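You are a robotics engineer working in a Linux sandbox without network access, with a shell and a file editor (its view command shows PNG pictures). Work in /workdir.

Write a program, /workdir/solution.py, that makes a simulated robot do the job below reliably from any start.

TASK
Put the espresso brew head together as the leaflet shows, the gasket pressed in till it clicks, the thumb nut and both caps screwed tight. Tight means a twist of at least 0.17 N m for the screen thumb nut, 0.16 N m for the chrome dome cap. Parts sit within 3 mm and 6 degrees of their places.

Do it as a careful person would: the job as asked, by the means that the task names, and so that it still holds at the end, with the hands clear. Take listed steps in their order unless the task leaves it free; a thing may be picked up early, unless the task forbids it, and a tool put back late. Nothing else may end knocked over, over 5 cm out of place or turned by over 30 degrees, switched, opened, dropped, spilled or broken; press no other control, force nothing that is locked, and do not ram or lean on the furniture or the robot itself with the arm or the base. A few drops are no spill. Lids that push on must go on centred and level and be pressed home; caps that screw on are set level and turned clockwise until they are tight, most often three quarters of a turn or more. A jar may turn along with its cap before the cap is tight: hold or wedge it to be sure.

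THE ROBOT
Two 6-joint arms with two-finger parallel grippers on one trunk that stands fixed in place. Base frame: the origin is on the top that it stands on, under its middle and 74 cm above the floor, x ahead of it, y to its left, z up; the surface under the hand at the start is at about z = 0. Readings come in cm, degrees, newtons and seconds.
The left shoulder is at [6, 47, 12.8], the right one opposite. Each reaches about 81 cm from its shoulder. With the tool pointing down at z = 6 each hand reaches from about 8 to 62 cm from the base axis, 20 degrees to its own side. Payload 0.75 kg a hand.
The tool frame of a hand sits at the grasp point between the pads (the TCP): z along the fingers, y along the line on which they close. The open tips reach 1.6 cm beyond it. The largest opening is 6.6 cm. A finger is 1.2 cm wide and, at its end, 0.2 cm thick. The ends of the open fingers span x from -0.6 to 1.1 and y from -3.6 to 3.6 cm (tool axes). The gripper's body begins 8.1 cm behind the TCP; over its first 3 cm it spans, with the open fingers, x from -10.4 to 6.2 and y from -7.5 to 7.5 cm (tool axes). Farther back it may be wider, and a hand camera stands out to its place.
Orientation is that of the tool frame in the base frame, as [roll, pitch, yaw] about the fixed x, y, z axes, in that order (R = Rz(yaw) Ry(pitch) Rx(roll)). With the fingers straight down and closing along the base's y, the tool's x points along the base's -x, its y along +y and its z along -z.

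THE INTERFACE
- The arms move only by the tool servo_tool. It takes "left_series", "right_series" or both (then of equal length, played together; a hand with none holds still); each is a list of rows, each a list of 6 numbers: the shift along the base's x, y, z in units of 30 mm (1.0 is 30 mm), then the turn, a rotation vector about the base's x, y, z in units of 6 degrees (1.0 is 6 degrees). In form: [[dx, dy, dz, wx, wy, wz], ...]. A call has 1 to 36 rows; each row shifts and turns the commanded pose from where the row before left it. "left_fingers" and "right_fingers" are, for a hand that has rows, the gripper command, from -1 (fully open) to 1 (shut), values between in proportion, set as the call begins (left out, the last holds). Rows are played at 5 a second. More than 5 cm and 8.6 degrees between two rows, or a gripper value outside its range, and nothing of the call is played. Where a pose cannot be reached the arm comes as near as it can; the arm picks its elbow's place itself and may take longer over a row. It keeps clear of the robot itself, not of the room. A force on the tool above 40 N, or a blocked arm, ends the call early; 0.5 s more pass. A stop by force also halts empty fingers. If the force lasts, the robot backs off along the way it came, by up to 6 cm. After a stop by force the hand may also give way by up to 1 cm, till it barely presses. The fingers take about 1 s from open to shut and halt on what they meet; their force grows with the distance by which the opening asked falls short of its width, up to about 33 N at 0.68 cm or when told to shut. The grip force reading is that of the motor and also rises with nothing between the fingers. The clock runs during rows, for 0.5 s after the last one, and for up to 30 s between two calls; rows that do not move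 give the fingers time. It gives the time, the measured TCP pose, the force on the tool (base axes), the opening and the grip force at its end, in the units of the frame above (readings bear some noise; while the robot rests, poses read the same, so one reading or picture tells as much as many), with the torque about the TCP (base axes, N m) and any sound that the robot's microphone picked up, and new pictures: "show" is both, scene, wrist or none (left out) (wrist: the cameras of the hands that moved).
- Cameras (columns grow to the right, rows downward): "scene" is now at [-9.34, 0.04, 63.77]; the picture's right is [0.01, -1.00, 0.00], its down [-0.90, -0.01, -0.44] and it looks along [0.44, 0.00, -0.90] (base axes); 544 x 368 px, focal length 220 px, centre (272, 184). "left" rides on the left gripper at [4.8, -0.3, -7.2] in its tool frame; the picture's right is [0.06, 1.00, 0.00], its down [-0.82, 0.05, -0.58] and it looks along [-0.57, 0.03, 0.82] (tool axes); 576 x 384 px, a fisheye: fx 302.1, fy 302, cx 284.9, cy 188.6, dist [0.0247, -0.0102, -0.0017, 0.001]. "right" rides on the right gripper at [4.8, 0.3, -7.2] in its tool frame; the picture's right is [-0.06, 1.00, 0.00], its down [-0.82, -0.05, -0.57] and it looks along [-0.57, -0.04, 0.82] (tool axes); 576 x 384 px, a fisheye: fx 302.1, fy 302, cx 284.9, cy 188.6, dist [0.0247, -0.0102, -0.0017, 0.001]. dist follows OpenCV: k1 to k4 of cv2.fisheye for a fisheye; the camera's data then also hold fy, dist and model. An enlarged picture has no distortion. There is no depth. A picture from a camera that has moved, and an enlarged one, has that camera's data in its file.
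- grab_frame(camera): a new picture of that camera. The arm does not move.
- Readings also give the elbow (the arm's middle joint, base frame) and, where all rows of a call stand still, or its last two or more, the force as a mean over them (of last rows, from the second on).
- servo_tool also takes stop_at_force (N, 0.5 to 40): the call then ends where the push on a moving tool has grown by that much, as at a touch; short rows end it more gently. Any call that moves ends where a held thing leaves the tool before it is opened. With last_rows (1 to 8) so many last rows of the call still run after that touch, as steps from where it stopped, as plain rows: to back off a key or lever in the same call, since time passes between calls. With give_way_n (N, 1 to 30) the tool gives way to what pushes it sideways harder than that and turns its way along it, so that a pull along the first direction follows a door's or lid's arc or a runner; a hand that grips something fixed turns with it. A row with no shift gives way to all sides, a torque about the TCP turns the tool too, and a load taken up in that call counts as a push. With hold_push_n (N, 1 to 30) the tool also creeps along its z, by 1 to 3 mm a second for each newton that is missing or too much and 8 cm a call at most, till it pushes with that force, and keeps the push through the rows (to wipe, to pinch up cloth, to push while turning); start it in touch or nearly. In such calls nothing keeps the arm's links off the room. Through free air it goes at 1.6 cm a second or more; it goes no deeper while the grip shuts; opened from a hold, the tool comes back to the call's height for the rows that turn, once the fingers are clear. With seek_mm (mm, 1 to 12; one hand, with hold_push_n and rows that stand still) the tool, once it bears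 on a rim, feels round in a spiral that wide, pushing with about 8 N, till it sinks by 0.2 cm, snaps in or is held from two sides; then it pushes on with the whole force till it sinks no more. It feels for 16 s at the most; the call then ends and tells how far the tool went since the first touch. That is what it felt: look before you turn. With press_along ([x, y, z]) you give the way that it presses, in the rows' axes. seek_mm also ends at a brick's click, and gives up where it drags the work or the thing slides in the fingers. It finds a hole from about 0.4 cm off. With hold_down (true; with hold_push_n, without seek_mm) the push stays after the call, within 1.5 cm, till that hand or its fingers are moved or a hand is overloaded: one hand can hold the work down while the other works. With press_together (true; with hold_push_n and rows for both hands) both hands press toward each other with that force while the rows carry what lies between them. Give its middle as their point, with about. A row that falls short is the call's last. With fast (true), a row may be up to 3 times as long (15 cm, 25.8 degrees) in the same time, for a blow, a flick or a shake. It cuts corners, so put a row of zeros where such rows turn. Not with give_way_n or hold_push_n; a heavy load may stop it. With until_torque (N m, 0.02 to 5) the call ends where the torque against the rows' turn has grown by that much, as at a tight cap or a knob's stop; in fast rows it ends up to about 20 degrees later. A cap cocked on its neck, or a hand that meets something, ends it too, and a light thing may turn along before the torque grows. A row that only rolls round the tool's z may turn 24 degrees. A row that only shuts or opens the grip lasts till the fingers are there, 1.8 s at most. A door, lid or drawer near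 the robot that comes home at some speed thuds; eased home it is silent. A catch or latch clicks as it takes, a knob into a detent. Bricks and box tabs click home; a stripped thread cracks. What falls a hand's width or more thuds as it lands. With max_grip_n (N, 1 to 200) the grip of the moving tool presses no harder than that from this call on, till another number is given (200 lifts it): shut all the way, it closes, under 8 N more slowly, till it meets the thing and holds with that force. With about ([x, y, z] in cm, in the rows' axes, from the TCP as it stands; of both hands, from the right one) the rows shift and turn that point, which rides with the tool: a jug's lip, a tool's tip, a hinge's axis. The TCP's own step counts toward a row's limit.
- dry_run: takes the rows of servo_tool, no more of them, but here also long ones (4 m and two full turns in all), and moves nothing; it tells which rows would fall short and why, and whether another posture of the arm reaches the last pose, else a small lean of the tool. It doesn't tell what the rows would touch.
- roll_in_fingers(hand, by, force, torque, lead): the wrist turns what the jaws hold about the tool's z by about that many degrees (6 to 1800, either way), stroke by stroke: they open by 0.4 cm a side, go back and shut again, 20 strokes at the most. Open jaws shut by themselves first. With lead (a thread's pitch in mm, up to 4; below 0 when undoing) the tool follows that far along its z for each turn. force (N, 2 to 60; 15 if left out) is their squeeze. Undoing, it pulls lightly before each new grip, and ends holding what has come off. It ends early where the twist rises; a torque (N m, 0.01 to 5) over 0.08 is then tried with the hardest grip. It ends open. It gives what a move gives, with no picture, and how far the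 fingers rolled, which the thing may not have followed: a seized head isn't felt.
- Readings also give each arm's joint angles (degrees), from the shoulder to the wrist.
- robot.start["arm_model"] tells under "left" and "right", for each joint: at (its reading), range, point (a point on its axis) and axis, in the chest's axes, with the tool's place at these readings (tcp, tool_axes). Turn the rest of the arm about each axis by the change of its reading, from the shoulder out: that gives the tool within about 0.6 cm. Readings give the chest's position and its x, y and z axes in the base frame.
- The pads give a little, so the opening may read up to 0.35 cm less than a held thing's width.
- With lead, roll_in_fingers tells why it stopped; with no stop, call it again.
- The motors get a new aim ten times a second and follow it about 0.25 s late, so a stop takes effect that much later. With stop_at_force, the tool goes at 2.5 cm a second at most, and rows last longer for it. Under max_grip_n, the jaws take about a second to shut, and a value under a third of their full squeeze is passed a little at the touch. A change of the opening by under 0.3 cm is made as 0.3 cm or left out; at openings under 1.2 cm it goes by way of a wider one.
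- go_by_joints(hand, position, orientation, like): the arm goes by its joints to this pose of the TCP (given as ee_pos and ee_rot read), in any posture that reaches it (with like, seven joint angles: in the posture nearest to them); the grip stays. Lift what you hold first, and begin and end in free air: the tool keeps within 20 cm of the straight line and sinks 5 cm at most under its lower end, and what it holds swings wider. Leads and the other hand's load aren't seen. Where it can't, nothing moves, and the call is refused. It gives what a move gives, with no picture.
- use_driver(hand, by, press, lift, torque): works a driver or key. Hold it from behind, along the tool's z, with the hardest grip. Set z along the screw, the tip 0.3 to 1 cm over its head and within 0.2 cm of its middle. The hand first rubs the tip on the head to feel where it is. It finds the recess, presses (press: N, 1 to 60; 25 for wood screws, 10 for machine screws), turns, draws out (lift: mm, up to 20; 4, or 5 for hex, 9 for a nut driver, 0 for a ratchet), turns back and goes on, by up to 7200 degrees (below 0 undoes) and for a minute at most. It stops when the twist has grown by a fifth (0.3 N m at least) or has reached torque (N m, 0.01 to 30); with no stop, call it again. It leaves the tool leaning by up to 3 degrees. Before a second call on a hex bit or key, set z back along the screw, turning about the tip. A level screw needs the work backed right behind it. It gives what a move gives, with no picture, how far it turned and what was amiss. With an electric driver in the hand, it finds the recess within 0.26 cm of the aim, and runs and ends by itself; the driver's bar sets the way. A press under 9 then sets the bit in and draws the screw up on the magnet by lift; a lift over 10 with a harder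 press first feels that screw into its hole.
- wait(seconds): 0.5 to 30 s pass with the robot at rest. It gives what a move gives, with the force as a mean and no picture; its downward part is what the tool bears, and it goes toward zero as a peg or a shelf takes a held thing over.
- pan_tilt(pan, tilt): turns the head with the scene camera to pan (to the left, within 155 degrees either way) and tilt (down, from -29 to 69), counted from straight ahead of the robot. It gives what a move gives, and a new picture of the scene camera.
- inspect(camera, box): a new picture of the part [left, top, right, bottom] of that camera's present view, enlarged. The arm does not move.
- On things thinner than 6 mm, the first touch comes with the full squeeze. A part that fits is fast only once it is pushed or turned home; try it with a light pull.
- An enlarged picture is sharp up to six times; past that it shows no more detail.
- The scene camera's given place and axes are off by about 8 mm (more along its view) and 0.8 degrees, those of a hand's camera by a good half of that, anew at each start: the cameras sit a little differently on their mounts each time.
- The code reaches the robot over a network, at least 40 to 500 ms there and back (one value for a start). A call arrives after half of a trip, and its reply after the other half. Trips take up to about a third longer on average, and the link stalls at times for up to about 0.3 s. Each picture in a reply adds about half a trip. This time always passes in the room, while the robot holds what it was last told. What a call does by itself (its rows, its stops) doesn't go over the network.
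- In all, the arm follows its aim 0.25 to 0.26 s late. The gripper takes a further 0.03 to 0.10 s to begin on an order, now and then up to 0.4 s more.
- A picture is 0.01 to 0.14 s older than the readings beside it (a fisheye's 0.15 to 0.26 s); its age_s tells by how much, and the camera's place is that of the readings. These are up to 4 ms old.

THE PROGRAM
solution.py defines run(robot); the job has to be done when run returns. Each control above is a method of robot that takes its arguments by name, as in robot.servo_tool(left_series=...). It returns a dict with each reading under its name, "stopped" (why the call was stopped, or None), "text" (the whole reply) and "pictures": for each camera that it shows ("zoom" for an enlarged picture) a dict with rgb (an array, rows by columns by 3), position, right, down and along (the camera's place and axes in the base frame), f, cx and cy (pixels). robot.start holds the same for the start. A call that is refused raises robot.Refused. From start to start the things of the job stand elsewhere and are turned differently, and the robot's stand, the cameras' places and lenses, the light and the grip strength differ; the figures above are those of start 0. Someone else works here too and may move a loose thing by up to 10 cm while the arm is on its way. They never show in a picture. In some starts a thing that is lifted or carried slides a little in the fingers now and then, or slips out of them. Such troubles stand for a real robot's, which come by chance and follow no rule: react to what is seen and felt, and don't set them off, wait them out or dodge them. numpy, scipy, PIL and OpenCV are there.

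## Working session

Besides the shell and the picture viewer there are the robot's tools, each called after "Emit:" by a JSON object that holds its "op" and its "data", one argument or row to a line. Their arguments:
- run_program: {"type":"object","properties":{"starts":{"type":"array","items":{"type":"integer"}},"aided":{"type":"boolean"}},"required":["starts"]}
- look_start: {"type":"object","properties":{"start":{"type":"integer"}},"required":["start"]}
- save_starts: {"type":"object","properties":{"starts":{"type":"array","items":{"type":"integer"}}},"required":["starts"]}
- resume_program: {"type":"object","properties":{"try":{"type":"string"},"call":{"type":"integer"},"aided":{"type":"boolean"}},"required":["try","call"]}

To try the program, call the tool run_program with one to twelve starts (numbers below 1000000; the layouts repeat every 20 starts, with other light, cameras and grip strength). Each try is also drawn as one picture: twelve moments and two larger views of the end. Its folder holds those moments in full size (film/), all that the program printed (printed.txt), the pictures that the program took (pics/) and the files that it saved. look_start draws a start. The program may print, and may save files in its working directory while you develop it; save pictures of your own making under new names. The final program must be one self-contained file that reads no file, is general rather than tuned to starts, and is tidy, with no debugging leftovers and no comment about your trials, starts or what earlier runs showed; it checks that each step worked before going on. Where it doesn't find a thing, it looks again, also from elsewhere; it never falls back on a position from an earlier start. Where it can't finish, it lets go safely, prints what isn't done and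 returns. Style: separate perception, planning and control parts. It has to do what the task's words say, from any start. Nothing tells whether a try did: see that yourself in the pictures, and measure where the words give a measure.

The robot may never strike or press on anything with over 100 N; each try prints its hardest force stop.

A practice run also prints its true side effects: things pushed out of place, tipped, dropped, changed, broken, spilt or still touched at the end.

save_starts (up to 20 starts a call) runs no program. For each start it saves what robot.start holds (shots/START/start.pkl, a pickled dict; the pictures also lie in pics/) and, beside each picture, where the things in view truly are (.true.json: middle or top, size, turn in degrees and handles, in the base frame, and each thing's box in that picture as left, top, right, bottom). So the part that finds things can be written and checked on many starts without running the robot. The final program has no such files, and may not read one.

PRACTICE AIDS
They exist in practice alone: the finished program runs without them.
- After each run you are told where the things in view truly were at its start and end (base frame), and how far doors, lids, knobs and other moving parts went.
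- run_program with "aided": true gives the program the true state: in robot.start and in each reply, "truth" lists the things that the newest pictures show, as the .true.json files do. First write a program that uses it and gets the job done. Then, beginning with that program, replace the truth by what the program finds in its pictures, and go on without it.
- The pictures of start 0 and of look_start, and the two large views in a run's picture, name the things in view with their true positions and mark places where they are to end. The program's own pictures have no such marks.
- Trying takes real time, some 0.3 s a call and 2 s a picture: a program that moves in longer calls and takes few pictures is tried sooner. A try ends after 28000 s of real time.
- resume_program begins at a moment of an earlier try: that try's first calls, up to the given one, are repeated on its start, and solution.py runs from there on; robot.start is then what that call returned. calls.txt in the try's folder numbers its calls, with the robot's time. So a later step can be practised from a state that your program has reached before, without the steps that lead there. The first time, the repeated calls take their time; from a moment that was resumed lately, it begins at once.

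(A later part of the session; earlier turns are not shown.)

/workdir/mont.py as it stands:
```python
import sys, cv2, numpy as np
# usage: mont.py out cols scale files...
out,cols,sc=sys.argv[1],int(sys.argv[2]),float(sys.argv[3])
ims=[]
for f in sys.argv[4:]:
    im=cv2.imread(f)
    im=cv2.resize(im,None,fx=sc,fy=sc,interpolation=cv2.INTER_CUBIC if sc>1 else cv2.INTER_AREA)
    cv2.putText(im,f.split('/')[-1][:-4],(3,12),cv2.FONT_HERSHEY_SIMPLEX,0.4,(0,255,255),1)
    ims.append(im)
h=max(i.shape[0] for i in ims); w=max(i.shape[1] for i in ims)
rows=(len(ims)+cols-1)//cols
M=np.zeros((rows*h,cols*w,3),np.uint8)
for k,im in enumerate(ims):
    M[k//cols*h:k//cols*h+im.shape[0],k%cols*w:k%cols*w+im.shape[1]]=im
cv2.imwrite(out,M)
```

```bash
cd /workdir && cat src/j_job.py
```

```text
# ======================================================================================
# The job
# ======================================================================================

LIGHT_GRIP, HARDEST_GRIP, HARDEST_PRESS = 4, 200, 36    # N
# Torques in N m beyond the wrist's friction: the aim, what is accepted, and where a stroke ends.
FIRM, TIGHT, SNUG = 0.25, 0.21, 0.12
# Where a part is aimed in one attempt after another: cm ahead and aside of where its place is seen.
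AIMS = ((-0.04, 0), (-0.15, 0), (0.07, 0), (-0.04, 0.12), (-0.04, -0.12), (-0.04, 0))
RING_TWISTS = (0, 60, -60, 30)      # of the hand over the gasket, tried in turn


class Assembler:
    def __init__(self, shop):
        self.shop = shop
        self.tried = {model: [] for model in shop.models}   # the tool's poses in the grips so far
        self.blocked = []   # the grips on stray parts in which the fingers met something else
        self.lifts = 0      # of the gasket out of its seat

    def do(self, step):
        """Carries out one step of the leaflet and checks it."""
        shop, setbacks = self.shop, []
        while len(setbacks) < 20 and all(setbacks.count(each) < 9 for each in setbacks):
            try:
                self.empty_hands()
                body = shop.body if self.lies_in_place(step) else self.insert(self.fetch(step), step)
                # Till it has been seen in its seat, the part counts as astray near there.
                shop.astray[step.kind] = body @ pose(step.foot(step.let_go))
                if step.pitch:
                    self.screw(shop.at_work, step, body)
                shop.at_work.let_go()
                if step.pressed:
                    self.press(shop.at_work, step)
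                self.check_seat(step)
                shop.book(step)
                return
            except Setback as setback:
                self.note(setback)
                setbacks.append(str(setback))
        raise Trouble("too many attempts failed")

    def redo(self, step):
        """Checks an earlier step anew, and carries it out again if its part has left its seat."""
        self.shop.unbook(step)
        self.do(step)

    def note(self, setback):
        print(f"Setback: {setback}.")
        if isinstance(setback, Lost):
            self.shop.astray[setback.kind] = setback.frame

    def fetch(self, step):
        """Gets the step's part into a hand that can fit it, by way of the table if need be."""
        shop = self.shop
        for _ in range(3):
            if step.kind in shop.astray:
                self.retrieve(step)
                if step.pressed:    # it may have dragged along the part that it goes round
                    self.redo(STEPS[STEPS.index(step) - 1])
            if not shop.places(step.kind):
                shop.search(step.kind, (shop.at_work or shop.hands[0]).tool[:3, 3])
            grips = best_first(plan_step(shop.models, shop.room(place), step, place)
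                               for place in shop.places(step.kind))
            grip = next(filter(self.is_promising, grips), None)
            if grip is None:
                raise shop.miss(step.kind, shop.places(step.kind)[0])
            hand = shop.hand_of(grip.model)
            self.take(hand, grip)
            if grip.fitter is None:
                return hand
            self.hand_over(hand, grip.fitter, step)
        raise Setback("no hand could take it as needed")

    def is_promising(self, grip):
        """Whether the robot lets an arm take this grip, and one like it has not failed twice."""
        tried, tool = self.tried[grip.model], grip.tool()
        steps = [step_between(other, tool) for other in tried]
        if sum(norm(step[:3]) < 1.5 and norm(step[3:]) < 10 for step in steps) > 1:
            return False
        possible = self.shop.can_work_at(self.shop.hand_of(grip.model), tool)
        tried += [] if possible else [tool, tool]
        return possible

    def take(self, hand, grip):
        shop, kind = self.shop, grip.kind
        self.tried[grip.model].append(grip.tool())
        above = raised(grip.tool(), 6.5 - kind.shape.height + kind.depth)
        shop.travel(hand, leaned_into_reach(hand.model, above))
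        hand.set_gap(opening_for(kind))
        shop.look_at_table(hand)
        place = min(shop.places(kind), key=lambda each: norm(each - grip.place), default=None)
        if place is None or norm(place - grip.place) > 2.0:
            raise Setback(f"the {kind.name} is not where it was seen")
        place = shop.see_part(hand, kind, place, 1.0)
        hand.approach(raised(grip.tool(place), kind.depth + 0.6), 0.2, 0.4)
        place = shop.see_part(hand, kind, place, 0.4)
        hand.settle(grip.tool(place), 0.1, 0.12)
        hand.set_gap(0, kind.force)
        if not hand.holds(kind):
            hand.set_gap(opening_for(kind))
            hand.rise(4)
            raise shop.miss(kind, place)
        shop.table.clear(place, kind.shape.radius)
        hand.load = Load(kind, inv(hand.tool) @ pose(place, turn(UP * grip.yaw)), hand.gap)
        shop.see_load(hand, fresh=True)

    def find_room(self, model, kind, rest, suits=lambda frame: True, others=()):
        """A free place and facing to put a part down at; suits judges the pose of its rest there."""
        shop, room = self.shop, self.shop.room()
        hand = shop.hand_of(model)
        for place in free_places(room, {model, *others}, flat(hand.tool[:3, 3]))[:40:2]:
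            for _, yaw in plan_on_table(model, room, kind, place, rest):
                if suits(pose(place, turn(UP * yaw))) and shop.can_work_at(hand, holding(rest, place, yaw)):
                    return place, yaw
        return None

    def put_down(self, hand, room):
        """Puts the load down at a place and facing that find_room gave."""
        shop, load = self.shop, hand.load
        if room is None:
            raise Trouble(f"there is no free place for the {load.kind.name}")
        place, yaw = room
        shop.travel(hand, leaned_into_reach(hand.model, holding(load.rest, place + UP * 3, yaw)))
        shop.see_load(hand)
        hand.approach(holding(load.rest, place + UP * 0.8, yaw), 0.3, 0.3)
        if hand.lower(holding(load.rest, place - UP * 0.6, yaw), 3.0) > 1.2:
            shop.table.bare &= norm(Room.CELLS - place, axis=-1) > 2
            raise Setback(f"the {load.kind.name} did not get down to the table")
        if load.kind in shop.astray:
            shop.astray[load.kind] = hand.tool @ load.pose
        else:
            shop.table.add_part(load.kind, (hand.tool @ load.pose)[:3, 3])
        hand.let_go(back=2.0 * (load.posture != UPRIGHT))

    def hand_over(self, hand, fitter, step):
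        """Stands the load where another grip, by the fitter's arm, can take it for the step."""
        kind, room = hand.load.kind, self.shop.room()
        leans = fitting_leans(fitter, room, step)
        takes = cache(lambda *place: any(plan_grips(fitter, room, kind, np.array(place), leans)))
        self.put_down(hand, self.find_room(hand.model, kind, hand.load.rest,
                                           lambda rest: takes(*rest[:3, 3]), [fitter]))

    def empty_hands(self):
        for hand in self.shop.hands * 3:
            if hand.load is not None:
                try:
                    self.put_down(hand, self.find_room(hand.model, hand.load.kind, hand.load.rest))
                except Setback as setback:
                    self.note(setback)

    def retrieve(self, step):
        """Finds a part that has gone astray and stands it upright on the table."""
        shop, kind = self.shop, step.kind
        for _ in range(8):
            frame = shop.track_down(kind)
            if kind.reversible and posture_of(frame) == UPSIDE_DOWN:
                frame = turned_over(kind.shape, frame)
            middle = middle_of(kind.shape, frame)
            shop.table.forget(middle)
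            if self.stands_ready(kind, frame):
                shop.table.add_part(kind, frame[:3, 3])
                del shop.astray[kind]
                return
            rescue, room = self.choose_rescue(kind, frame)
            if rescue is not None:
                hand = shop.hand_of(rescue.model)
                self.grab(hand, rescue)
                self.put_down(hand, room)
            elif step.pressed and norm(flat(middle - carry(shop.body, step.site))) < 1:
                self.lift_out(shop.at_work, step)
            else:
                raise Trouble(f"the {kind.name} lies where no hand can take it")
        raise Trouble(f"the {kind.name} could not be stood upright")

    def choose_rescue(self, kind, frame):
        """The best grip on a part that has gone astray, and where to put it down; or two Nones."""
        def cost(rescue):
            return rescue.cost + 30 * sum(same_footing(rescue.tool(), other) for other in self.blocked)

        rescues = plan_rescues(self.shop.models, self.shop.room(closely=True), kind, frame)
        for rescue in filter(self.is_promising, sorted(rescues, key=cost)):
            room = self.room_after(rescue)
            if room is not None:
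                return rescue, room
        return None, None

    def stands_ready(self, kind, frame):
        """Whether a part stands upright on the table, where a hand can take it in the usual way."""
        place, room, leans = frame[:3, 3], self.shop.room(), dict.fromkeys(LEANS, 0)
        return (angle_between(frame[:3, 2], UP) < 1 and abs(place[2]) < 0.1
                and any(any(plan_grips(model, room, kind, place, leans)) for model in self.shop.models))

    def room_after(self, rescue):
        """Where to put a rescued part down so that it is upright, or the next grip gets it nearer."""
        shop, room = self.shop, self.shop.room()
        rest = resting(rescue.kind.shape, rescue.held, rescue.posture)

        def gets_on(frame):
            if rescue.posture == UPRIGHT:
                return True
            part = frame @ inv(rest) @ rescue.held
            sequels = plan_rescues(shop.models, room, rescue.kind, part, rescue.posture - 1)
            return len(list(islice(sequels, 3))) > 2

        return self.find_room(rescue.model, rescue.kind, rest, gets_on)

    def grab(self, hand, rescue):
        """Takes a part that has gone astray."""
        shop, kind, frame = self.shop, rescue.kind, rescue.frame
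        self.tried[rescue.model].append(rescue.tool())
        shop.travel(hand, raised(rescue.tool(back=2), 3))
        hand.set_gap(rescue.width + RESCUE_PLAY)
        frame = shop.see_stray(hand, kind, frame, 1.0)
        hand.approach(rescue.tool(frame, back=2), 0.2, 0.3)
        frame = shop.see_stray(hand, kind, frame, 0.4)
        try:
            hand.settle(rescue.tool(frame), 0.12, 0.2)
        except Setback:
            self.blocked.append(rescue.tool(frame))
            hand.rise(4)
            raise
        hand.set_gap(0, kind.force)
        if not max(0.2, rescue.width - 0.6) < hand.gap < rescue.width + 0.45:
            shop.missed.append(middle_of(kind.shape, frame))
            hand.let_go()
            raise Setback(f"the fingers did not find the {kind.name}")
        hand.load = Load(kind, inv(hand.tool) @ frame, hand.gap, rescue.posture)

    def hover(self, hand, step):
        """Brings the load over its place. Gives the body as seen from there, and the facing."""
        shop, blind = self.shop, []
        for _ in range(6):
            yaws = [yaw for _, yaw in plan_on_body(hand.model, shop.room(), step, hand.load.pose)
                    if all(abs(wrap(yaw - other)) > 35 for other in blind)]
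            if not yaws:
                break
            foot = carry(shop.body, step.foot(max(step.entry + 2.3, 10.6)))
            shop.travel(hand, leaned_into_reach(hand.model, holding(hand.load.pose, foot, yaws[0])))
            shop.see_load(hand)
            if step.kind in shop.astray:
                raise Setback(f"the {step.kind.name} has moved in the fingers")
            body = shop.see_body(hand)
            if body is None:
                blind.append(yaws[0])
                if len(blind) == 2:
                    shop.search_body(hand)
            elif norm(flat(carry(body, step.site) - foot)) < 1.5:
                return body, yaws[0]
        raise Setback("the hand found no good place over the brew head")

    def insert(self, hand, step):
        """Lowers the load into its place. Gives the body's pose."""
        deep_enough = step.let_go + 0.25 if step.pitch else max(step.let_go + 0.25, step.entry - 0.8)
        end = step.let_go - 0.4 if step.pitch else step.let_go
        axis = hand.load.pose[:3, 2]
        for attempt, (ahead, aside) in enumerate(AIMS):
            body, yaw = self.hover(hand, step)
            if attempt and angle_between(axis, hand.load.pose[:3, 2]) > 8:
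                raise Setback(f"the {step.kind.name} has turned in the fingers")
            shift = turn(UP * yaw) @ [ahead, aside, 0]
            start, goal = (holding(hand.load.pose, carry(body, step.foot(z)) + shift, yaw, body[:3, 2])
                           for z in (step.entry + 0.6, end))
            hand.approach(start, 0.07, 0.25)
            hand.lower(goal)
            if step.close_fit and end - hand.miss(goal)[2] > deep_enough:
                hand.seek()
            if end - hand.miss(goal)[2] < deep_enough:
                return body
            hand.rise(2)
            if step.close_fit:
                break
        raise Setback("it would not go in")

    def lies_in_place(self, step):
        """Whether the step's part, gone astray, proves to be where the fingers would have left it."""
        shop = self.shop
        top = carry(shop.body, step.foot(step.seat + step.kind.shape.height))
        if step.kind not in shop.astray or norm(flat(shop.astray[step.kind][:3, 3] - top)) > 4:
            return False
        return sum(shop.see_in_place(hand, step, step.let_go) for hand in shop.circle(top)) > 1

    def check_seat(self, step):
        shop = self.shop
        top = carry(shop.body, step.foot(step.seat + step.kind.shape.height))
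        lookers = chain([shop.at_work], shop.circle(top))
        if not any(shop.see_in_place(hand, step, step.seat) for hand in lookers):
            raise Setback(f"the {step.kind.name} does not sit in its place")

    def press(self, hand, step):
        """Presses a ring home with both fingertips, till it clicks."""
        shop, link = self.shop, self.shop.link
        on_wall, in_vain = 2 * abs(step.kind.axis[1]) - 0.16, 0
        for twist in RING_TWISTS:
            goal = None if link.heard_click or in_vain > 1 else self.over_ring(hand, step, twist, on_wall)
            if goal is None:
                continue
            if hand.lower(raised(goal, -0.5)) < 0.5 + 0.25:
                for _ in range(25):
                    if link.heard_click or hand.push > HARDEST_PRESS or hand.step_down(goal, 0.3)["stopped"]:
                        break
                in_vain += 1
            hand.follow([raised(goal, 3)], pace=1.0)
        if not link.heard_click:
            if in_vain > 1:     # it takes one way up only
                shop.astray[step.kind] = turned_over(step.kind.shape, shop.astray[step.kind])
                self.lift_out(hand, step)
            raise Setback(f"the {step.kind.name} did not click")

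    def over_ring(self, hand, step, twist, gap):
        """Opens the fingers just over a ring in its seat. Gives the pose level with its top, or None."""
        shop, top = self.shop, step.foot(step.seat + step.kind.shape.height)
        tool = plan_press(hand.model, shop.room(), carry(shop.body, top), twist)
        if tool is None:
            return None
        shop.travel(hand, leaned_into_reach(hand.model, raised(tool, 4)))
        hand.set_gap(gap)
        body = shop.see_body(hand)
        if body is None:
            return None
        goal = pose(carry(body, top) - carry(tool, TIPS)) @ tool
        hand.approach(raised(goal, 0.9), 0.07, 0.25)
        return goal

    def lift_out(self, hand, step):
        """Lifts a ring out of its seat and hangs it on the stud, where it can be taken by its wall.

        In its seat it offers only its outside to the fingers, and so it can be held only round the stud.
        """
        shop, shape = self.shop, step.kind.shape
        if self.lifts == 5:
            raise Trouble("it does not click into its seat")
        self.lifts += 1
        for twist in RING_TWISTS:
            goal = self.over_ring(hand, step, twist, OPEN)
            if goal is not None:
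                hand.lower(raised(goal, -0.9), 3.0)
                hand.set_gap(0, LIGHT_GRIP)
                hand.ease_up(raised(goal, 1.1))
                aside = pose(1.6 * flat(goal[:3, 0])) @ raised(goal, 1.1)
                hand.nudge(hand.miss(aside) * [1, 1, 0, 0, 0, 0], pace=0.5, rest=2)
                hand.let_go()
                hanging = pose(carry(aside, TIPS) - UP * shape.height)
                shop.astray[step.kind] = same_way_up(shape, hanging, shop.astray[step.kind])
                return

    def screw(self, hand, step, body):
        """Screws down a part that stands on its thread, stroke by stroke, till it is tight."""
        if hand.load is None:
            hand, body, held = self.regrip(None, step, body, step.let_go, 0)
        else:
            held, hand.load = hand.load.pose, None
            hand.set_gap(0, HARDEST_GRIP)
        needed = 360 * (step.let_go - step.seat) / step.pitch
        turned, running, snug, slips, slipped = 0.0, [0.04], False, 0, False
        while turned < 1.5 * needed + 360 and slips < 8:
            angle = free_turn(hand.model, self.shop.room(), hand.tool, held)
            if angle < 30 or slipped:
                body = pose(flat((hand.tool @ held)[:3, 3] - carry(body, step.site))) @ body
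                height = max(step.let_go - step.pitch * turned / 360, step.seat)
                hand.let_go(step.kind.depth + 1.0)
                hand, body, held = self.regrip(hand, step, body, height, 12 * (slips % 3))
                turned, slipped = turned + 5, False
            elif not snug:
                options = {} if turned else {"hold_push_n": 3}
                turned_now, snug = hand.stroke(held, angle, SNUG, **options)
                turned += max(turned_now, 20)
                if not snug:
                    running.append(hand.twist)
            else:
                friction = max(np.median(running), 0.02)
                torque = hand.tighten(held, angle, FIRM + friction) - friction
                if torque > TIGHT:
                    return
                snug = slipped = torque > 0.08
                slips += slipped
        hand.let_go()
        raise Setback(f"the {step.kind.name} does not get tight")

    def regrip(self, hand, step, body, height, shift):
        """Grips a threaded part on its axis, with the handier arm, ready for a long stroke.

        hand is the one that is open just above the part, if there is one.
        """
        shop, kind = self.shop, step.kind
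        for attempt in range(4):
            foot = carry(body, step.foot(height))
            plans = {each: plan_stroke(each.model, shop.room(), kind, foot) for each in shop.hands}
            best = min(plans, key=lambda each: plans[each][0] + 1.5 * (each is not hand))
            _, held, yaw = plans[best]
            if held is None:
                raise Trouble("there is no room to turn it")
            yaw -= shift + 25 * attempt
            if best is hand and not attempt:
                above = holding(held, foot + UP * (kind.depth + 1.0), yaw)
                hand.follow(sweep(hand.side, hand.tool, leaned_into_reach(hand.model, above)), rest=2)
            else:
                hand = best
                shop.travel(hand, leaned_into_reach(hand.model, holding(held, foot + UP * 4.5, yaw)))
                hand.set_gap(opening_for(kind))
                body = shop.see_body(hand)
                if body is None:
                    shop.search_body(hand)
                    body = shop.body
                    continue
                hand.approach(holding(held, carry(body, step.foot(height + kind.depth + 1.0)), yaw), 0.3, 0.4)
            part = shop.see_on_body(hand, kind, body, step.foot(height))
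            if part is not None:
                hand.approach(holding(held, part[:3, 3], yaw, body[:3, 2]), 0.1, 0.2)
                hand.set_gap(0, HARDEST_GRIP)
                if hand.holds(kind):
                    return hand, body, held
                hand.set_gap(opening_for(kind))
                hand.rise(3)
        raise Setback(f"the {kind.name} could not be gripped on its thread")

    def finish(self):
        """Sets down what is held and takes the hands away."""
        shop = self.shop
        for action in (self.empty_hands, self.open_hand, shop.park, shop.park):
            try:
                action()
            except (Trouble, Setback, shop.link.robot.Refused) as trouble:
                print(f"While clearing up: {trouble}.")

    def open_hand(self):
        hand = self.shop.at_work
        if hand is not None and hand.load is None and hand.read("gripper_force") > 3:
            hand.let_go()


def run(robot):
    shop = Workshop(robot)
    assembler = Assembler(shop)
    done = 0
    try:
        shop.survey()
        for step in STEPS:
            assembler.do(step)
            done += 1
    except (Trouble, Setback, robot.Refused) as trouble:
        print(f"Stopped at '{STEPS[done].text}': {trouble}.")
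        print("Not done:", "; ".join(step.text for step in STEPS[done:]))
    else:
        print("The brew head is put together.")
    assembler.finish()
```

```bash
cd /workdir && cat src/f_arm.py devrun.py pos.py; cat runs/067_start135/printed.txt; ls runs/067_start135; wc -l runs/067_start135/calls.txt
```

```text
# ======================================================================================
# The arm model: reach, and the difference between the readings and where the hand truly is
# ======================================================================================

SHOULDERS = {"left": np.array([6.0, 47.0, 12.8]), "right": np.array([6.0, -47.0, 12.8])}
UPPER_ARM, FOREARM, HAND = 30.58, 30.0, 20.0


def skeleton(side, tool):
    """A point on each of the six joint axes, and the axes, for a pose of the tool."""
    shoulder, wrist = SHOULDERS[side], tool[:3, 3] - HAND * tool[:3, 2]
    span = norm(wrist - shoulder)
    across = unit(np.cross(UP, wrist - shoulder))
    cosine = (UPPER_ARM ** 2 + span ** 2 - FOREARM ** 2) / (2 * UPPER_ARM * span)
    rise = np.degrees(np.arccos(np.clip(cosine, -1, 1)))
    elbow = shoulder + UPPER_ARM * turn(-rise * across) @ unit(wrist - shoulder)
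    forearm = unit(wrist - elbow)
    axes = [UP, across, across, forearm, unit(np.cross(forearm, tool[:3, 2])), tool[:3, 2]]
    return np.array([shoulder, shoulder, elbow, wrist, wrist, wrist]), np.array(axes)


class ArmModel:
    """Offsets of the six joints, their sag under the arm's weight, and the camera's mount."""

    SPREAD = np.r_[[4.0] * 6, [0.8] * 4, [0.5] * 3]     # offsets, sags, the mount's turn

    def __init__(self, side, mount):
        self.side = side
        self.given_mount = mount
        self.tips_seen = inv(mount)[:3] @ [0, 0, TIP_Z, 1]
        self.errors = np.zeros(len(self.SPREAD))

    def mount(self, errors=None):
        """The camera in the tool's axes: turned as calibrated, placed as it sees the tips."""
        errors = self.errors if errors is None else errors
        rotation = turn(errors[10:]) @ self.given_mount[:3, :3]
        return pose(UP * TIP_Z - rotation @ self.tips_seen, rotation)

    def true_pose(self, reading, errors=None):
        errors = self.errors if errors is None else errors
        points, axes = skeleton(self.side, reading)
        masses = np.array([points[3], points[3], reading[:3, 3], reading[:3, 3]])
        levers = (np.cross(masses - points[1:5], -UP) * axes[1:5]).sum(1) / [50, 30, 20, 20]
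        angles = errors[:6] + np.r_[0, errors[6:10] * levers, 0]
        result = reading
        for point, axis, angle in zip(points[::-1], axes[::-1], angles[::-1]):
            result = pivot(point, axis * angle) @ result
        return result

    def reading_for(self, true):
        reading = true
        for _ in range(6):
            reading = stepped(reading, step_between(self.true_pose(reading), true))
        return reading

    def camera(self, reading, errors=None):
        return self.true_pose(reading, errors) @ self.mount(errors)


@dataclass
class Sighting:
    """The body as one hand's camera saw it."""
    model: ArmModel
    reading: np.ndarray
    fit: Fit


def calibrate(models, sightings, body):
    """Fits the arms' errors to all sightings of the body. Gives the body's pose."""
    count = len(ArmModel.SPREAD)
    floor = np.diag(np.square([0.04, 0.04, 0.04, 0.1, 0.1, 0.1]))
    weights = [np.linalg.cholesky(inv(inv(s.fit.information + 1e-3 * np.eye(6)) + floor)).T
               for s in sightings]

    def unpack(values):
        errors = dict(zip(models, values[3:].reshape(-1, count)))
        return pose((*values[:2], 0), turn(UP * values[2])), errors

    def misses(values):
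        frame, errors = unpack(values)
        result = [errors[model] / ArmModel.SPREAD for model in models]
        for sighting, weight in zip(sightings, weights):
            camera = sighting.model.camera(sighting.reading, errors[sighting.model])
            off = weight @ step_between(np.eye(4), inv(sighting.fit.frame) @ inv(camera) @ frame)
            result.append(off / (1 + off @ off / 30) ** 0.25)
        return np.concatenate(result)

    first = np.r_[body[:2, 3], heading(body[:3, 0]), np.ravel([model.errors for model in models])]
    body, errors = unpack(least_squares(misses, first, max_nfev=12, ftol=1e-3).x)
    for model in models:
        model.errors = errors[model]
    return body
"""dev helpers used from solution.py during practice"""
import pickle,time,sys,traceback,numpy as np,functools,io,os
import sol
from sol import *
np.set_printoptions(precision=2,suppress=True,linewidth=220)
cv2.setNumThreads(1)
USUAL=('time_s','left_ee','right_ee','left_contact','right_contact','left_mean','right_mean','left_torque','right_torque','left_finger_gap','right_finger_gap','left_gripper','right_gripper','left_joint angles','right_joint angles','left_elbow','right_elbow','chest','left joints allow','right joints allow','head pan','truth','stops so far')
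class Logged:
    def __init__(s,robot,base=0): s._r=robot; s.start=robot.start; s.Refused=robot.Refused; s.log=[]; s.state=robot.start; s.tag=''; s.base=base; s.truth={}
    def __getattr__(s,name):
        f=getattr(s._r,name)
        def call(**k):
            r=f(**k)
            if 'left_ee_pos' in r: s.state=r
            fr=sys._getframe(2); st=[]
            while fr and len(st)<8:
                if fr.f_code.co_filename.endswith('sol.py'): st.append(fr.f_code.co_name)
                fr=fr.f_back
            if name=='inspect':
                os.makedirs('own',exist_ok=True); cv2.imwrite('own/%03d.png'%(s.n+1),r['pictures']['zoom']['rgb'][...,::-1],[cv2.IMWRITE_PNG_COMPRESSION,1])
            slim=dict(r,pictures={c:{a:b for a,b in p.items() if a!='rgb'} for c,p in (r.get('pictures') or {}).items()})
            s.log.append(dict(n=s.n+1,name=name,tag=s.tag+' '+'<'.join(st),args=k,reply=slim,state={a:b for a,b in s.state.items() if a not in('pictures','truth','text')}))
            if name=='dry_run':
                if 'in reach' not in r['text'] and 0: print('   dry',s.n,'<'.join(st[:5]),r['text'][:130].split('short:')[-1])
            elif name!='inspect':
                odd=[x for x in r['text'].split('\n') if not x.startswith(USUAL) and 'torque grew' not in x]
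                if odd: print('   !! call',s.n,'<'.join(st[:4]),odd)
            return r
        return call
    @property
    def n(s): return s.base+len(s.log)
    def save(s): pickle.dump(s.log,open('log.pkl','wb'))
    def true(s,kind,near):
        key={'brass diffuser':'diffuser','shower screen':'shower','group gasket':'gasket','thumb nut':'nut','valve pin':'pin','valve spring':'spring','jet filter':'filter','dome cap':'cap','body':'body'}[getattr(kind,'name',kind)]
        for l in s.log[::-1][:3]:
            c=[t for t in l['reply'].get('truth',[]) if key in t['name']]
            if c:
                t=min(c,key=lambda t:norm(np.array(t['centre'][:2])-near[:2])); return f"T{t['centre'][:2]} z{t['foot_top_z']} tilt{t['tilt']}"+(f" yaw{t['yaw']}" if key=='body' or t['tilt']>5 else '')
        return ''
class P(pickle.Pickler):
    def persistent_id(s,o):
        if isinstance(o,Kind): return ('k',o.name)
        if isinstance(o,Shape):
            for k in KINDS:
                if k.shape is o: return ('s',k.name)
        if isinstance(o,Logged): return ('r','')
class U(pickle.Unpickler):
    robot=None
    def persistent_load(s,p):
        if p[0]=='r': return s.robot
        k=[k for k in KINDS if k.name==p[1]][0]; return k if p[0]=='k' else k.shape
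def checkpoint(shop,name):
    r=shop.link.robot; rd=shop.link.readings; shop.link.readings={a:b for a,b in rd.items() if a!='pictures'}
    P(open(f'ck_{name}.pkl','wb')).dump((shop,r.n)); shop.link.readings=rd
    print('== CK',name,'call',r.n,'t',rd['time_s'],'cpu %.0f'%time.process_time())
def restore(robot,path):
    u=U(open(path,'rb')); u.robot=robot; shop,n=u.load()
    shop.link.__dict__.setdefault('heard_click',bool(getattr(shop.link,'sounds',0) and len(shop.fitted)>2)); shop.__dict__.setdefault('astray',{}); shop.__dict__.setdefault('missed',[])
    if robot is not None:
        robot.base=n
        if 'left_ee_pos' in robot.start: shop.link.readings=robot.start
    return shop
last={}
def wrap_(owner,name,after,before=None):
    f=getattr(owner,name)
    @functools.wraps(f)
    def g(*a,**k):
        if before: before(*a,**k)
        try: out=f(*a,**k)
        except Setback as e:
            print('   setback in',name,':',e)
            raise
        if after: after(out,*a,**k)
        return out
    setattr(owner,name,g)
def instrument(r):
    def m(): return '%.2f'%last['fit'].matches[0] if last.get('fit') else '-'
    def m3(kind): return '%.2f'%max(f.matches[0] for f in last['fits'][-(1 if kind.shape.wire else 5):])
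    for n in('fit_part','fit_load'): wrap_(sol,n,lambda out,*a,**k:last.update(fit=out,fits=last.get('fits',[])[-4:]+[out]))
    fits=[]
    wrap_(sol,'fit_body',lambda out,*a,**k:fits.append(out))
    wrap_(sol,'refind_body',lambda out,*a,**k:last.update(body=max(fits[-3:],key=lambda f:sum(f.matches))))
    W,A,H=Workshop,Assembler,Hand
    wrap_(W,'see_part',lambda o,w,h,kind,place,reach:print('  %d part'%r.n,m3(kind),o,r.true(kind,place)))
    def ld(o,w,h,fresh=False):
        if h.load is None: print('  %d load LOST gap'%r.n,h.gap); return
        p=h.load.pose; print('  %d load'%r.n,m(),'gap',h.gap,'top',carry(p,UP*h.load.kind.shape.height),'axis',np.degrees(p[:2,2]).round(1),'foot',(h.tool@p)[:3,3],r.true(h.load.kind,h.tool[:3,3]))
    wrap_(W,'see_load',ld)
    def bd(o,w,h):
        f=last['body']; b=o[0] if isinstance(o,tuple) else o
        print('  %d body'%r.n,*(('NONE',np.round(f.matches,2),[int(c) for c in f.counts]) if b is None else (np.round(f.matches,2),[int(c) for c in f.counts],b[:3,3],'yaw %.1f'%heading(b[:3,0]),'tilt %.1f'%angle_between(b[:3,2],UP))),r.true('body',w.body[:3,3]))
    wrap_(W,'see_body',bd)
    wrap_(W,'see_on_body',lambda o,w,h,kind,body,foot,*a:print('  %d onbody'%r.n,m(),None if o is None else carry(inv(body),o[:3,3])-foot,'at %.2f'%foot[2],'' if o is None else 'tilt %.1f'%angle_between(o[:3,2],body[:3,2]),r.true(kind,carry(body,foot))))
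    wrap_(W,'search',None,lambda w,kind,near:print('  %d SEARCH'%r.n,kind.name,near))
    wrap_(A,'take',None,lambda a,h,g:print(' %d take'%r.n,h.side,g.kind.name,g.place,'RELAY' if g.fitter else '','twist %.0f lean %d cost %.1f'%(wrap(g.yaw-heading(g.place-SHOULDERS[h.side])),g.lean,g.cost)))
    wrap_(A,'put_down',lambda o,a,h,*x:print(' %d PUT DOWN'%r.n,h.side,h.tool[:3,3]))
    wrap_(H,'lower',lambda o,h,goal,*a,**k:print('  %d lowered left %.2f'%(r.n,o),'miss',h.miss(goal)[:2],'push %.1f'%h.push))
    wrap_(H,'stroke',lambda o,h,held,angle,t,**k:print('  %d stroke %d/%d'%(r.n,o[0],angle),h.side,o[1],'twist %.2f'%h.twist,'F',h.read('contact_force'),'gap',h.gap))
    def tg(o,h,held,angle,t):
        tw=[]
        for l in r.log[::-1]:
            if 'play<tighten' not in l['tag']: break
            tw.append(l['reply'][h.side+'_torque'][2])
        print('  %d tighten %.2f'%(r.n,o),'target %.2f'%t,tw[::-1],'gap',h.gap)
    wrap_(H,'tighten',tg)
    wrap_(H,'seek',lambda o,h:print('  %d SEEK'%r.n,(h.tool@h.load.pose)[:3,3]))
    def pr(o,a,h,step):
        print('  %d pressed'%r.n,[(l['reply'].get(h.side+'_mean force'),l['reply']['heard']) for l in r.log if l['reply'].get('heard') and 'press' in l['tag']])
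    wrap_(A,'press',pr)
    def fr(kind,f): return 'None' if f is None else '%s tilt %.0f yaw %.0f'%(middle_of(kind.shape,f),angle_between(f[:3,2],UP),heading(f[:3,2]))
    wrap_(W,'suspects',lambda o,w,kind,near,whole_table:print('  %d suspects'%r.n,whole_table,o[:,:2].round(0).tolist()))
    wrap_(W,'examine',lambda o,w,kind,point:print('  %d examine'%r.n,point.mean(0),'%.2f'%o[0],fr(kind,o[1]),r.true(kind,point.mean(0)),'cpu %.0f'%time.process_time()))
    wrap_(W,'track_down',lambda o,w,kind:print('  %d TRACKED'%r.n,kind.name,fr(kind,o)))
    wrap_(W,'see_stray',lambda o,w,h,kind,f,reach:print('  %d stray'%r.n,m(),fr(kind,o),r.true(kind,f[:3,3])))
    wrap_(A,'grab',lambda o,a,h,g:print(' %d grabbed'%r.n,o,'gap',h.gap),lambda a,h,g:print(' %d grab'%r.n,h.side,g.kind.name,'cost %.1f width %.1f -> posture %d'%(g.cost,g.width,g.posture),'stance',stance_of(h.side,g.tool()),'cpu %.0f'%time.process_time()))
    def start(a,step): r.tag=str(STEPS.index(step)); checkpoint(a.shop,r.tag); print('STEP',r.tag,step.text)
    wrap_(A,'do',None,start)
def inject(r,chance,steps=range(9),mode=None):
    """test of the recovery: opens the fingers somewhere on the way"""
    rng=np.random.default_rng(int(abs(r.start['left_ee_pos'][0]*1000+r.start['right_ee_pos'][1]*7000))); seen=set(); old=Assembler.hover
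    def hover(a,hand,step):
        k=STEPS.index(step); shop=a.shop
        if k in seen: return old(a,hand,step)
        seen.add(k)
        if k not in steps or rng.uniform()>chance: return old(a,hand,step)
        how=mode or rng.choice(['way']*6+['hover'])
        if how=='way':
            yaws=plan_on_body(hand.model,shop.room(),step,hand.load.pose)
            if not yaws: return old(a,hand,step)
            goal=leaned_into_reach(hand.model,holding(hand.load.pose,carry(shop.body,step.foot(max(step.entry+2.3,10.6))),yaws[0][1]))
            way=shop.way_to(hand,goal); n=max(1,int(len(way)*rng.uniform(0.0,1.0)))
            hand.follow(way[:n],rest=0); rest=way[n:n+2]
        else: old(a,hand,step); rest=[]
        load,hand.load=hand.load,None; at=hand.tool@load.pose
        hand.follow(rest,rest=4,**{hand.side+'_fingers':-1.0}); hand.set_gap(0,15)
        r.wait(seconds=2)
        print(' %d INJECT'%r.n,how,step.kind.name,at[:3,3])
        raise Lost(load.kind,at)
    Assembler.hover=hover
def main(robot,resume=None,step=0,stop=99,prepare=None,drops=None):
    r=Logged(robot); instrument(r)
    if drops: inject(r,*drops)
    try:
        if resume is None and stop==99: return sol.run(r)
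        if resume is None: shop=Workshop(r); shop.survey()
        else: shop=restore(r,f'/workdir/runs/{resume}/ck_{step}.pkl')
        a=Assembler(shop)
        if prepare: prepare(r,shop,a)
        for s in STEPS[step:stop]: a.do(s)
        shop.park(); print('dev done')
    except Exception:
        print('CRASH',traceback.format_exc())
    finally:
        r.save(); print(' '*2600+'\n'+'calls',r.n,'pics',sum(l['name']=='inspect' for l in r.log),'cpu %.0f'%time.process_time())
import glob,json,sys,numpy as np
d,a,b=sys.argv[1],int(sys.argv[2]),int(sys.argv[3])
fs=sorted(glob.glob(f'runs/{d}/pics/*zoom.json'),key=lambda f:int(f.split('/')[-1].split('_')[0]))
for f in fs[a:b]:
    j=json.load(open(f)); r=(288-j['cx'])/j['f']*np.array(j['right'])+(288-j['cy'])/j['f']*np.array(j['down'])+j['along']; p=np.array(j['position']); q=p+r*(1-p[2])/r[2]
    print(f.split('/')[-1][:-10]+':%.0f,%.0f^%.0f%s'%(q[0],q[1],p[2],'w' if j['f']<620 else ''),end=' ')
print()
Setback: the arm does not get there.
Setback: the dome cap has gone astray.
Setback: the dome cap has gone astray.
Setback: the dome cap has gone astray.
Setback: the dome cap is not where it was seen.
Setback: the dome cap is not where it was seen.
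Setback: the dome cap has gone astray.
Stopped at 'cap on the end port': the dome cap could not be found.
Not done: cap on the end port
calls.txt
film
film.png
pics
printed.txt
solution.py
1061 runs/067_start135/calls.txt
```

```bash
cd /workdir && python3 pos.py 067_start135 150 400; grep -n -i -E 'left the|thud|stopp' runs/067_start135/calls.txt | cut -c1-160 | head -20; sed -n 1,3p runs/067_start135/calls.txt | cut -c1-200
```

```text
929:20,-2^21 934:21,-8^30w 939:23,-5^30w 944:27,-23^16w 945:29,-24^16 950:28,-26^30w 955:31,-25^31w 960:27,-23^30w 966:32,-34^41w 971:18,-17^41w 976:34,-13^38w 981:45,-22^39w 988:29,33^41w 996:54,-20^16w 997:53,-20^16 1002:50,-21^29w 1007:56,-19^30w 1013:57,-20^17w 1014:53,-20^17 1019:52,-22^30w 1024:59,-21^30w 1029:56,-17^30w 1034:32,-34^42w 1039:18,-17^41w 1044:34,-13^38w 1049:45,-22^39w 1056:29,33^41w 1061:15,19^40w 1066:31,14^38w 1072:42,23^39w 1077:27,8^17 1082:26,8^20 1088:27,8^16 1096:31,-34^17 1101:30,-35^17 1107:31,-35^17 1114:23,-14^20 1119:23,-14^17 1125:23,-14^20 
1 1.2 s servo_tool
2 1.5 s dry_run
3 5.8 s servo_tool
```

View /workdir/runs/067_start135/film.png

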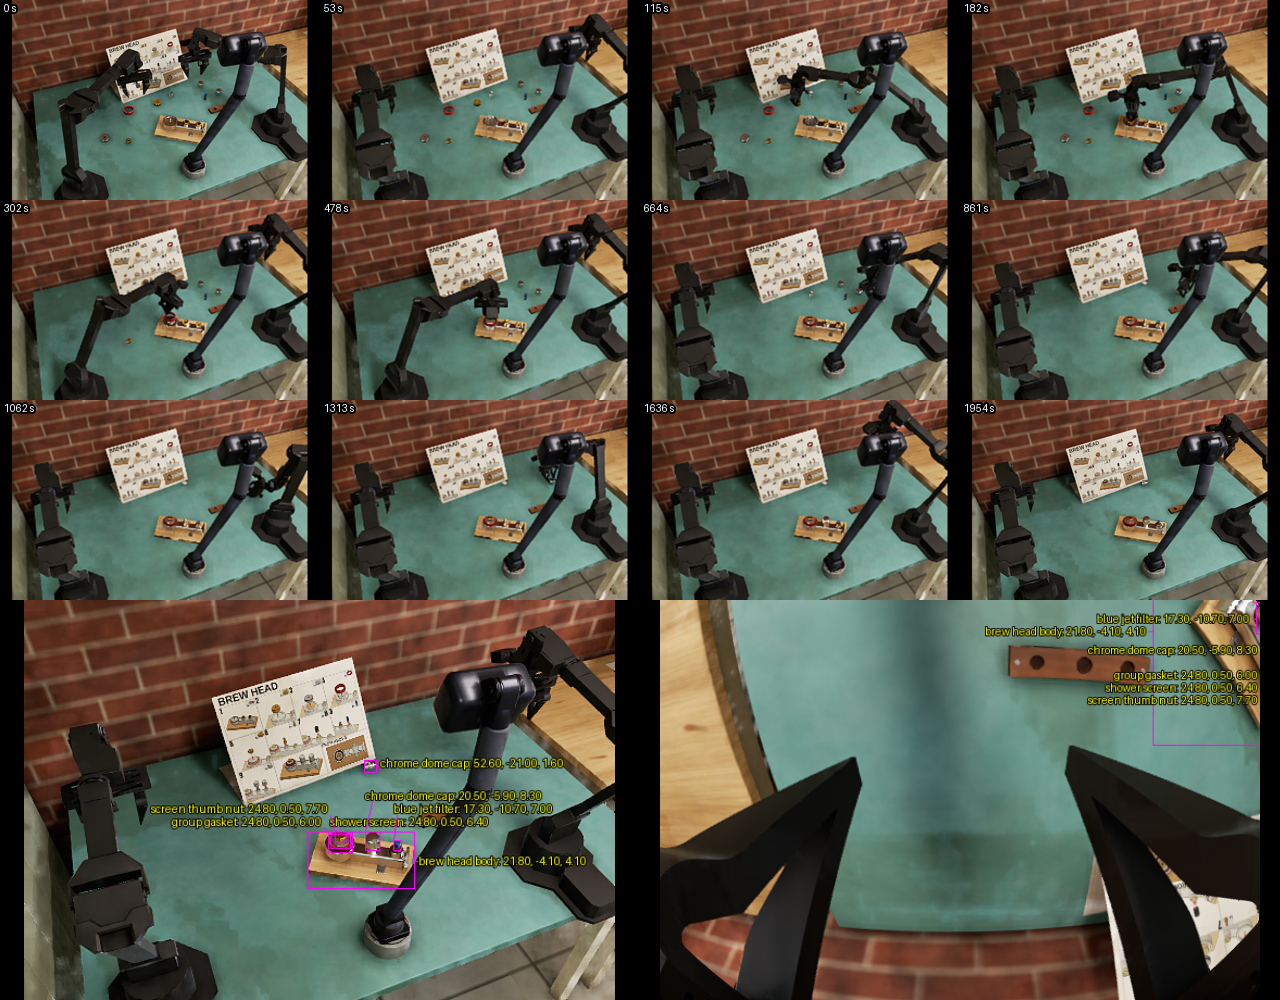

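```bash
cd /workdir && python3 pos.py 067_start135 100 152; P=runs/067_start135/pics; python3 mont.py /tmp/m.png 4 0.55 $(for n in 944 945 981 996 997 1002 1007 1013 1014 1019 1024 1049; do ls $P/${n}_*zoom.png; done)
```

```text
590:38,-34^10 597:37,-37^30w 602:40,-37^30w 607:38,-33^30w 612:33,-36^17 617:33,-37^17 624:33,-37^17 630:33,-37^16 633:32,-37^12 642:49,-37^7 659:32,-48^30w 664:35,-50^30w 669:34,-45^30w 674:34,-48^17 679:34,-48^17 686:34,-48^17 692:34,-48^16 695:34,-48^12 707:31,-49^30w 712:34,-51^30w 717:34,-46^30w 723:40,-44^16 728:40,-44^17 734:40,-44^16 740:39,-44^8 744:38,-44^5 754:43,-47^14 768:42,-48^30w 773:44,-50^30w 778:44,-45^30w 783:44,-47^16 790:43,-47^15 793:43,-47^12 802:46,-47^13 818:41,-48^30w 823:44,-50^30w 828:44,-46^30w 833:45,-47^16 839:45,-47^16 846:44,-48^16w 847:45,-46^16 850:45,-46^13 857:45,-46^10 860:23,2^21 861:21,-5^21w 881:17,-8^18 891:18,-7^19 902:17,-7^20 913:17,-7^19 928:21,-6^21w 929:20,-2^21 934:21,-8^30w 
```

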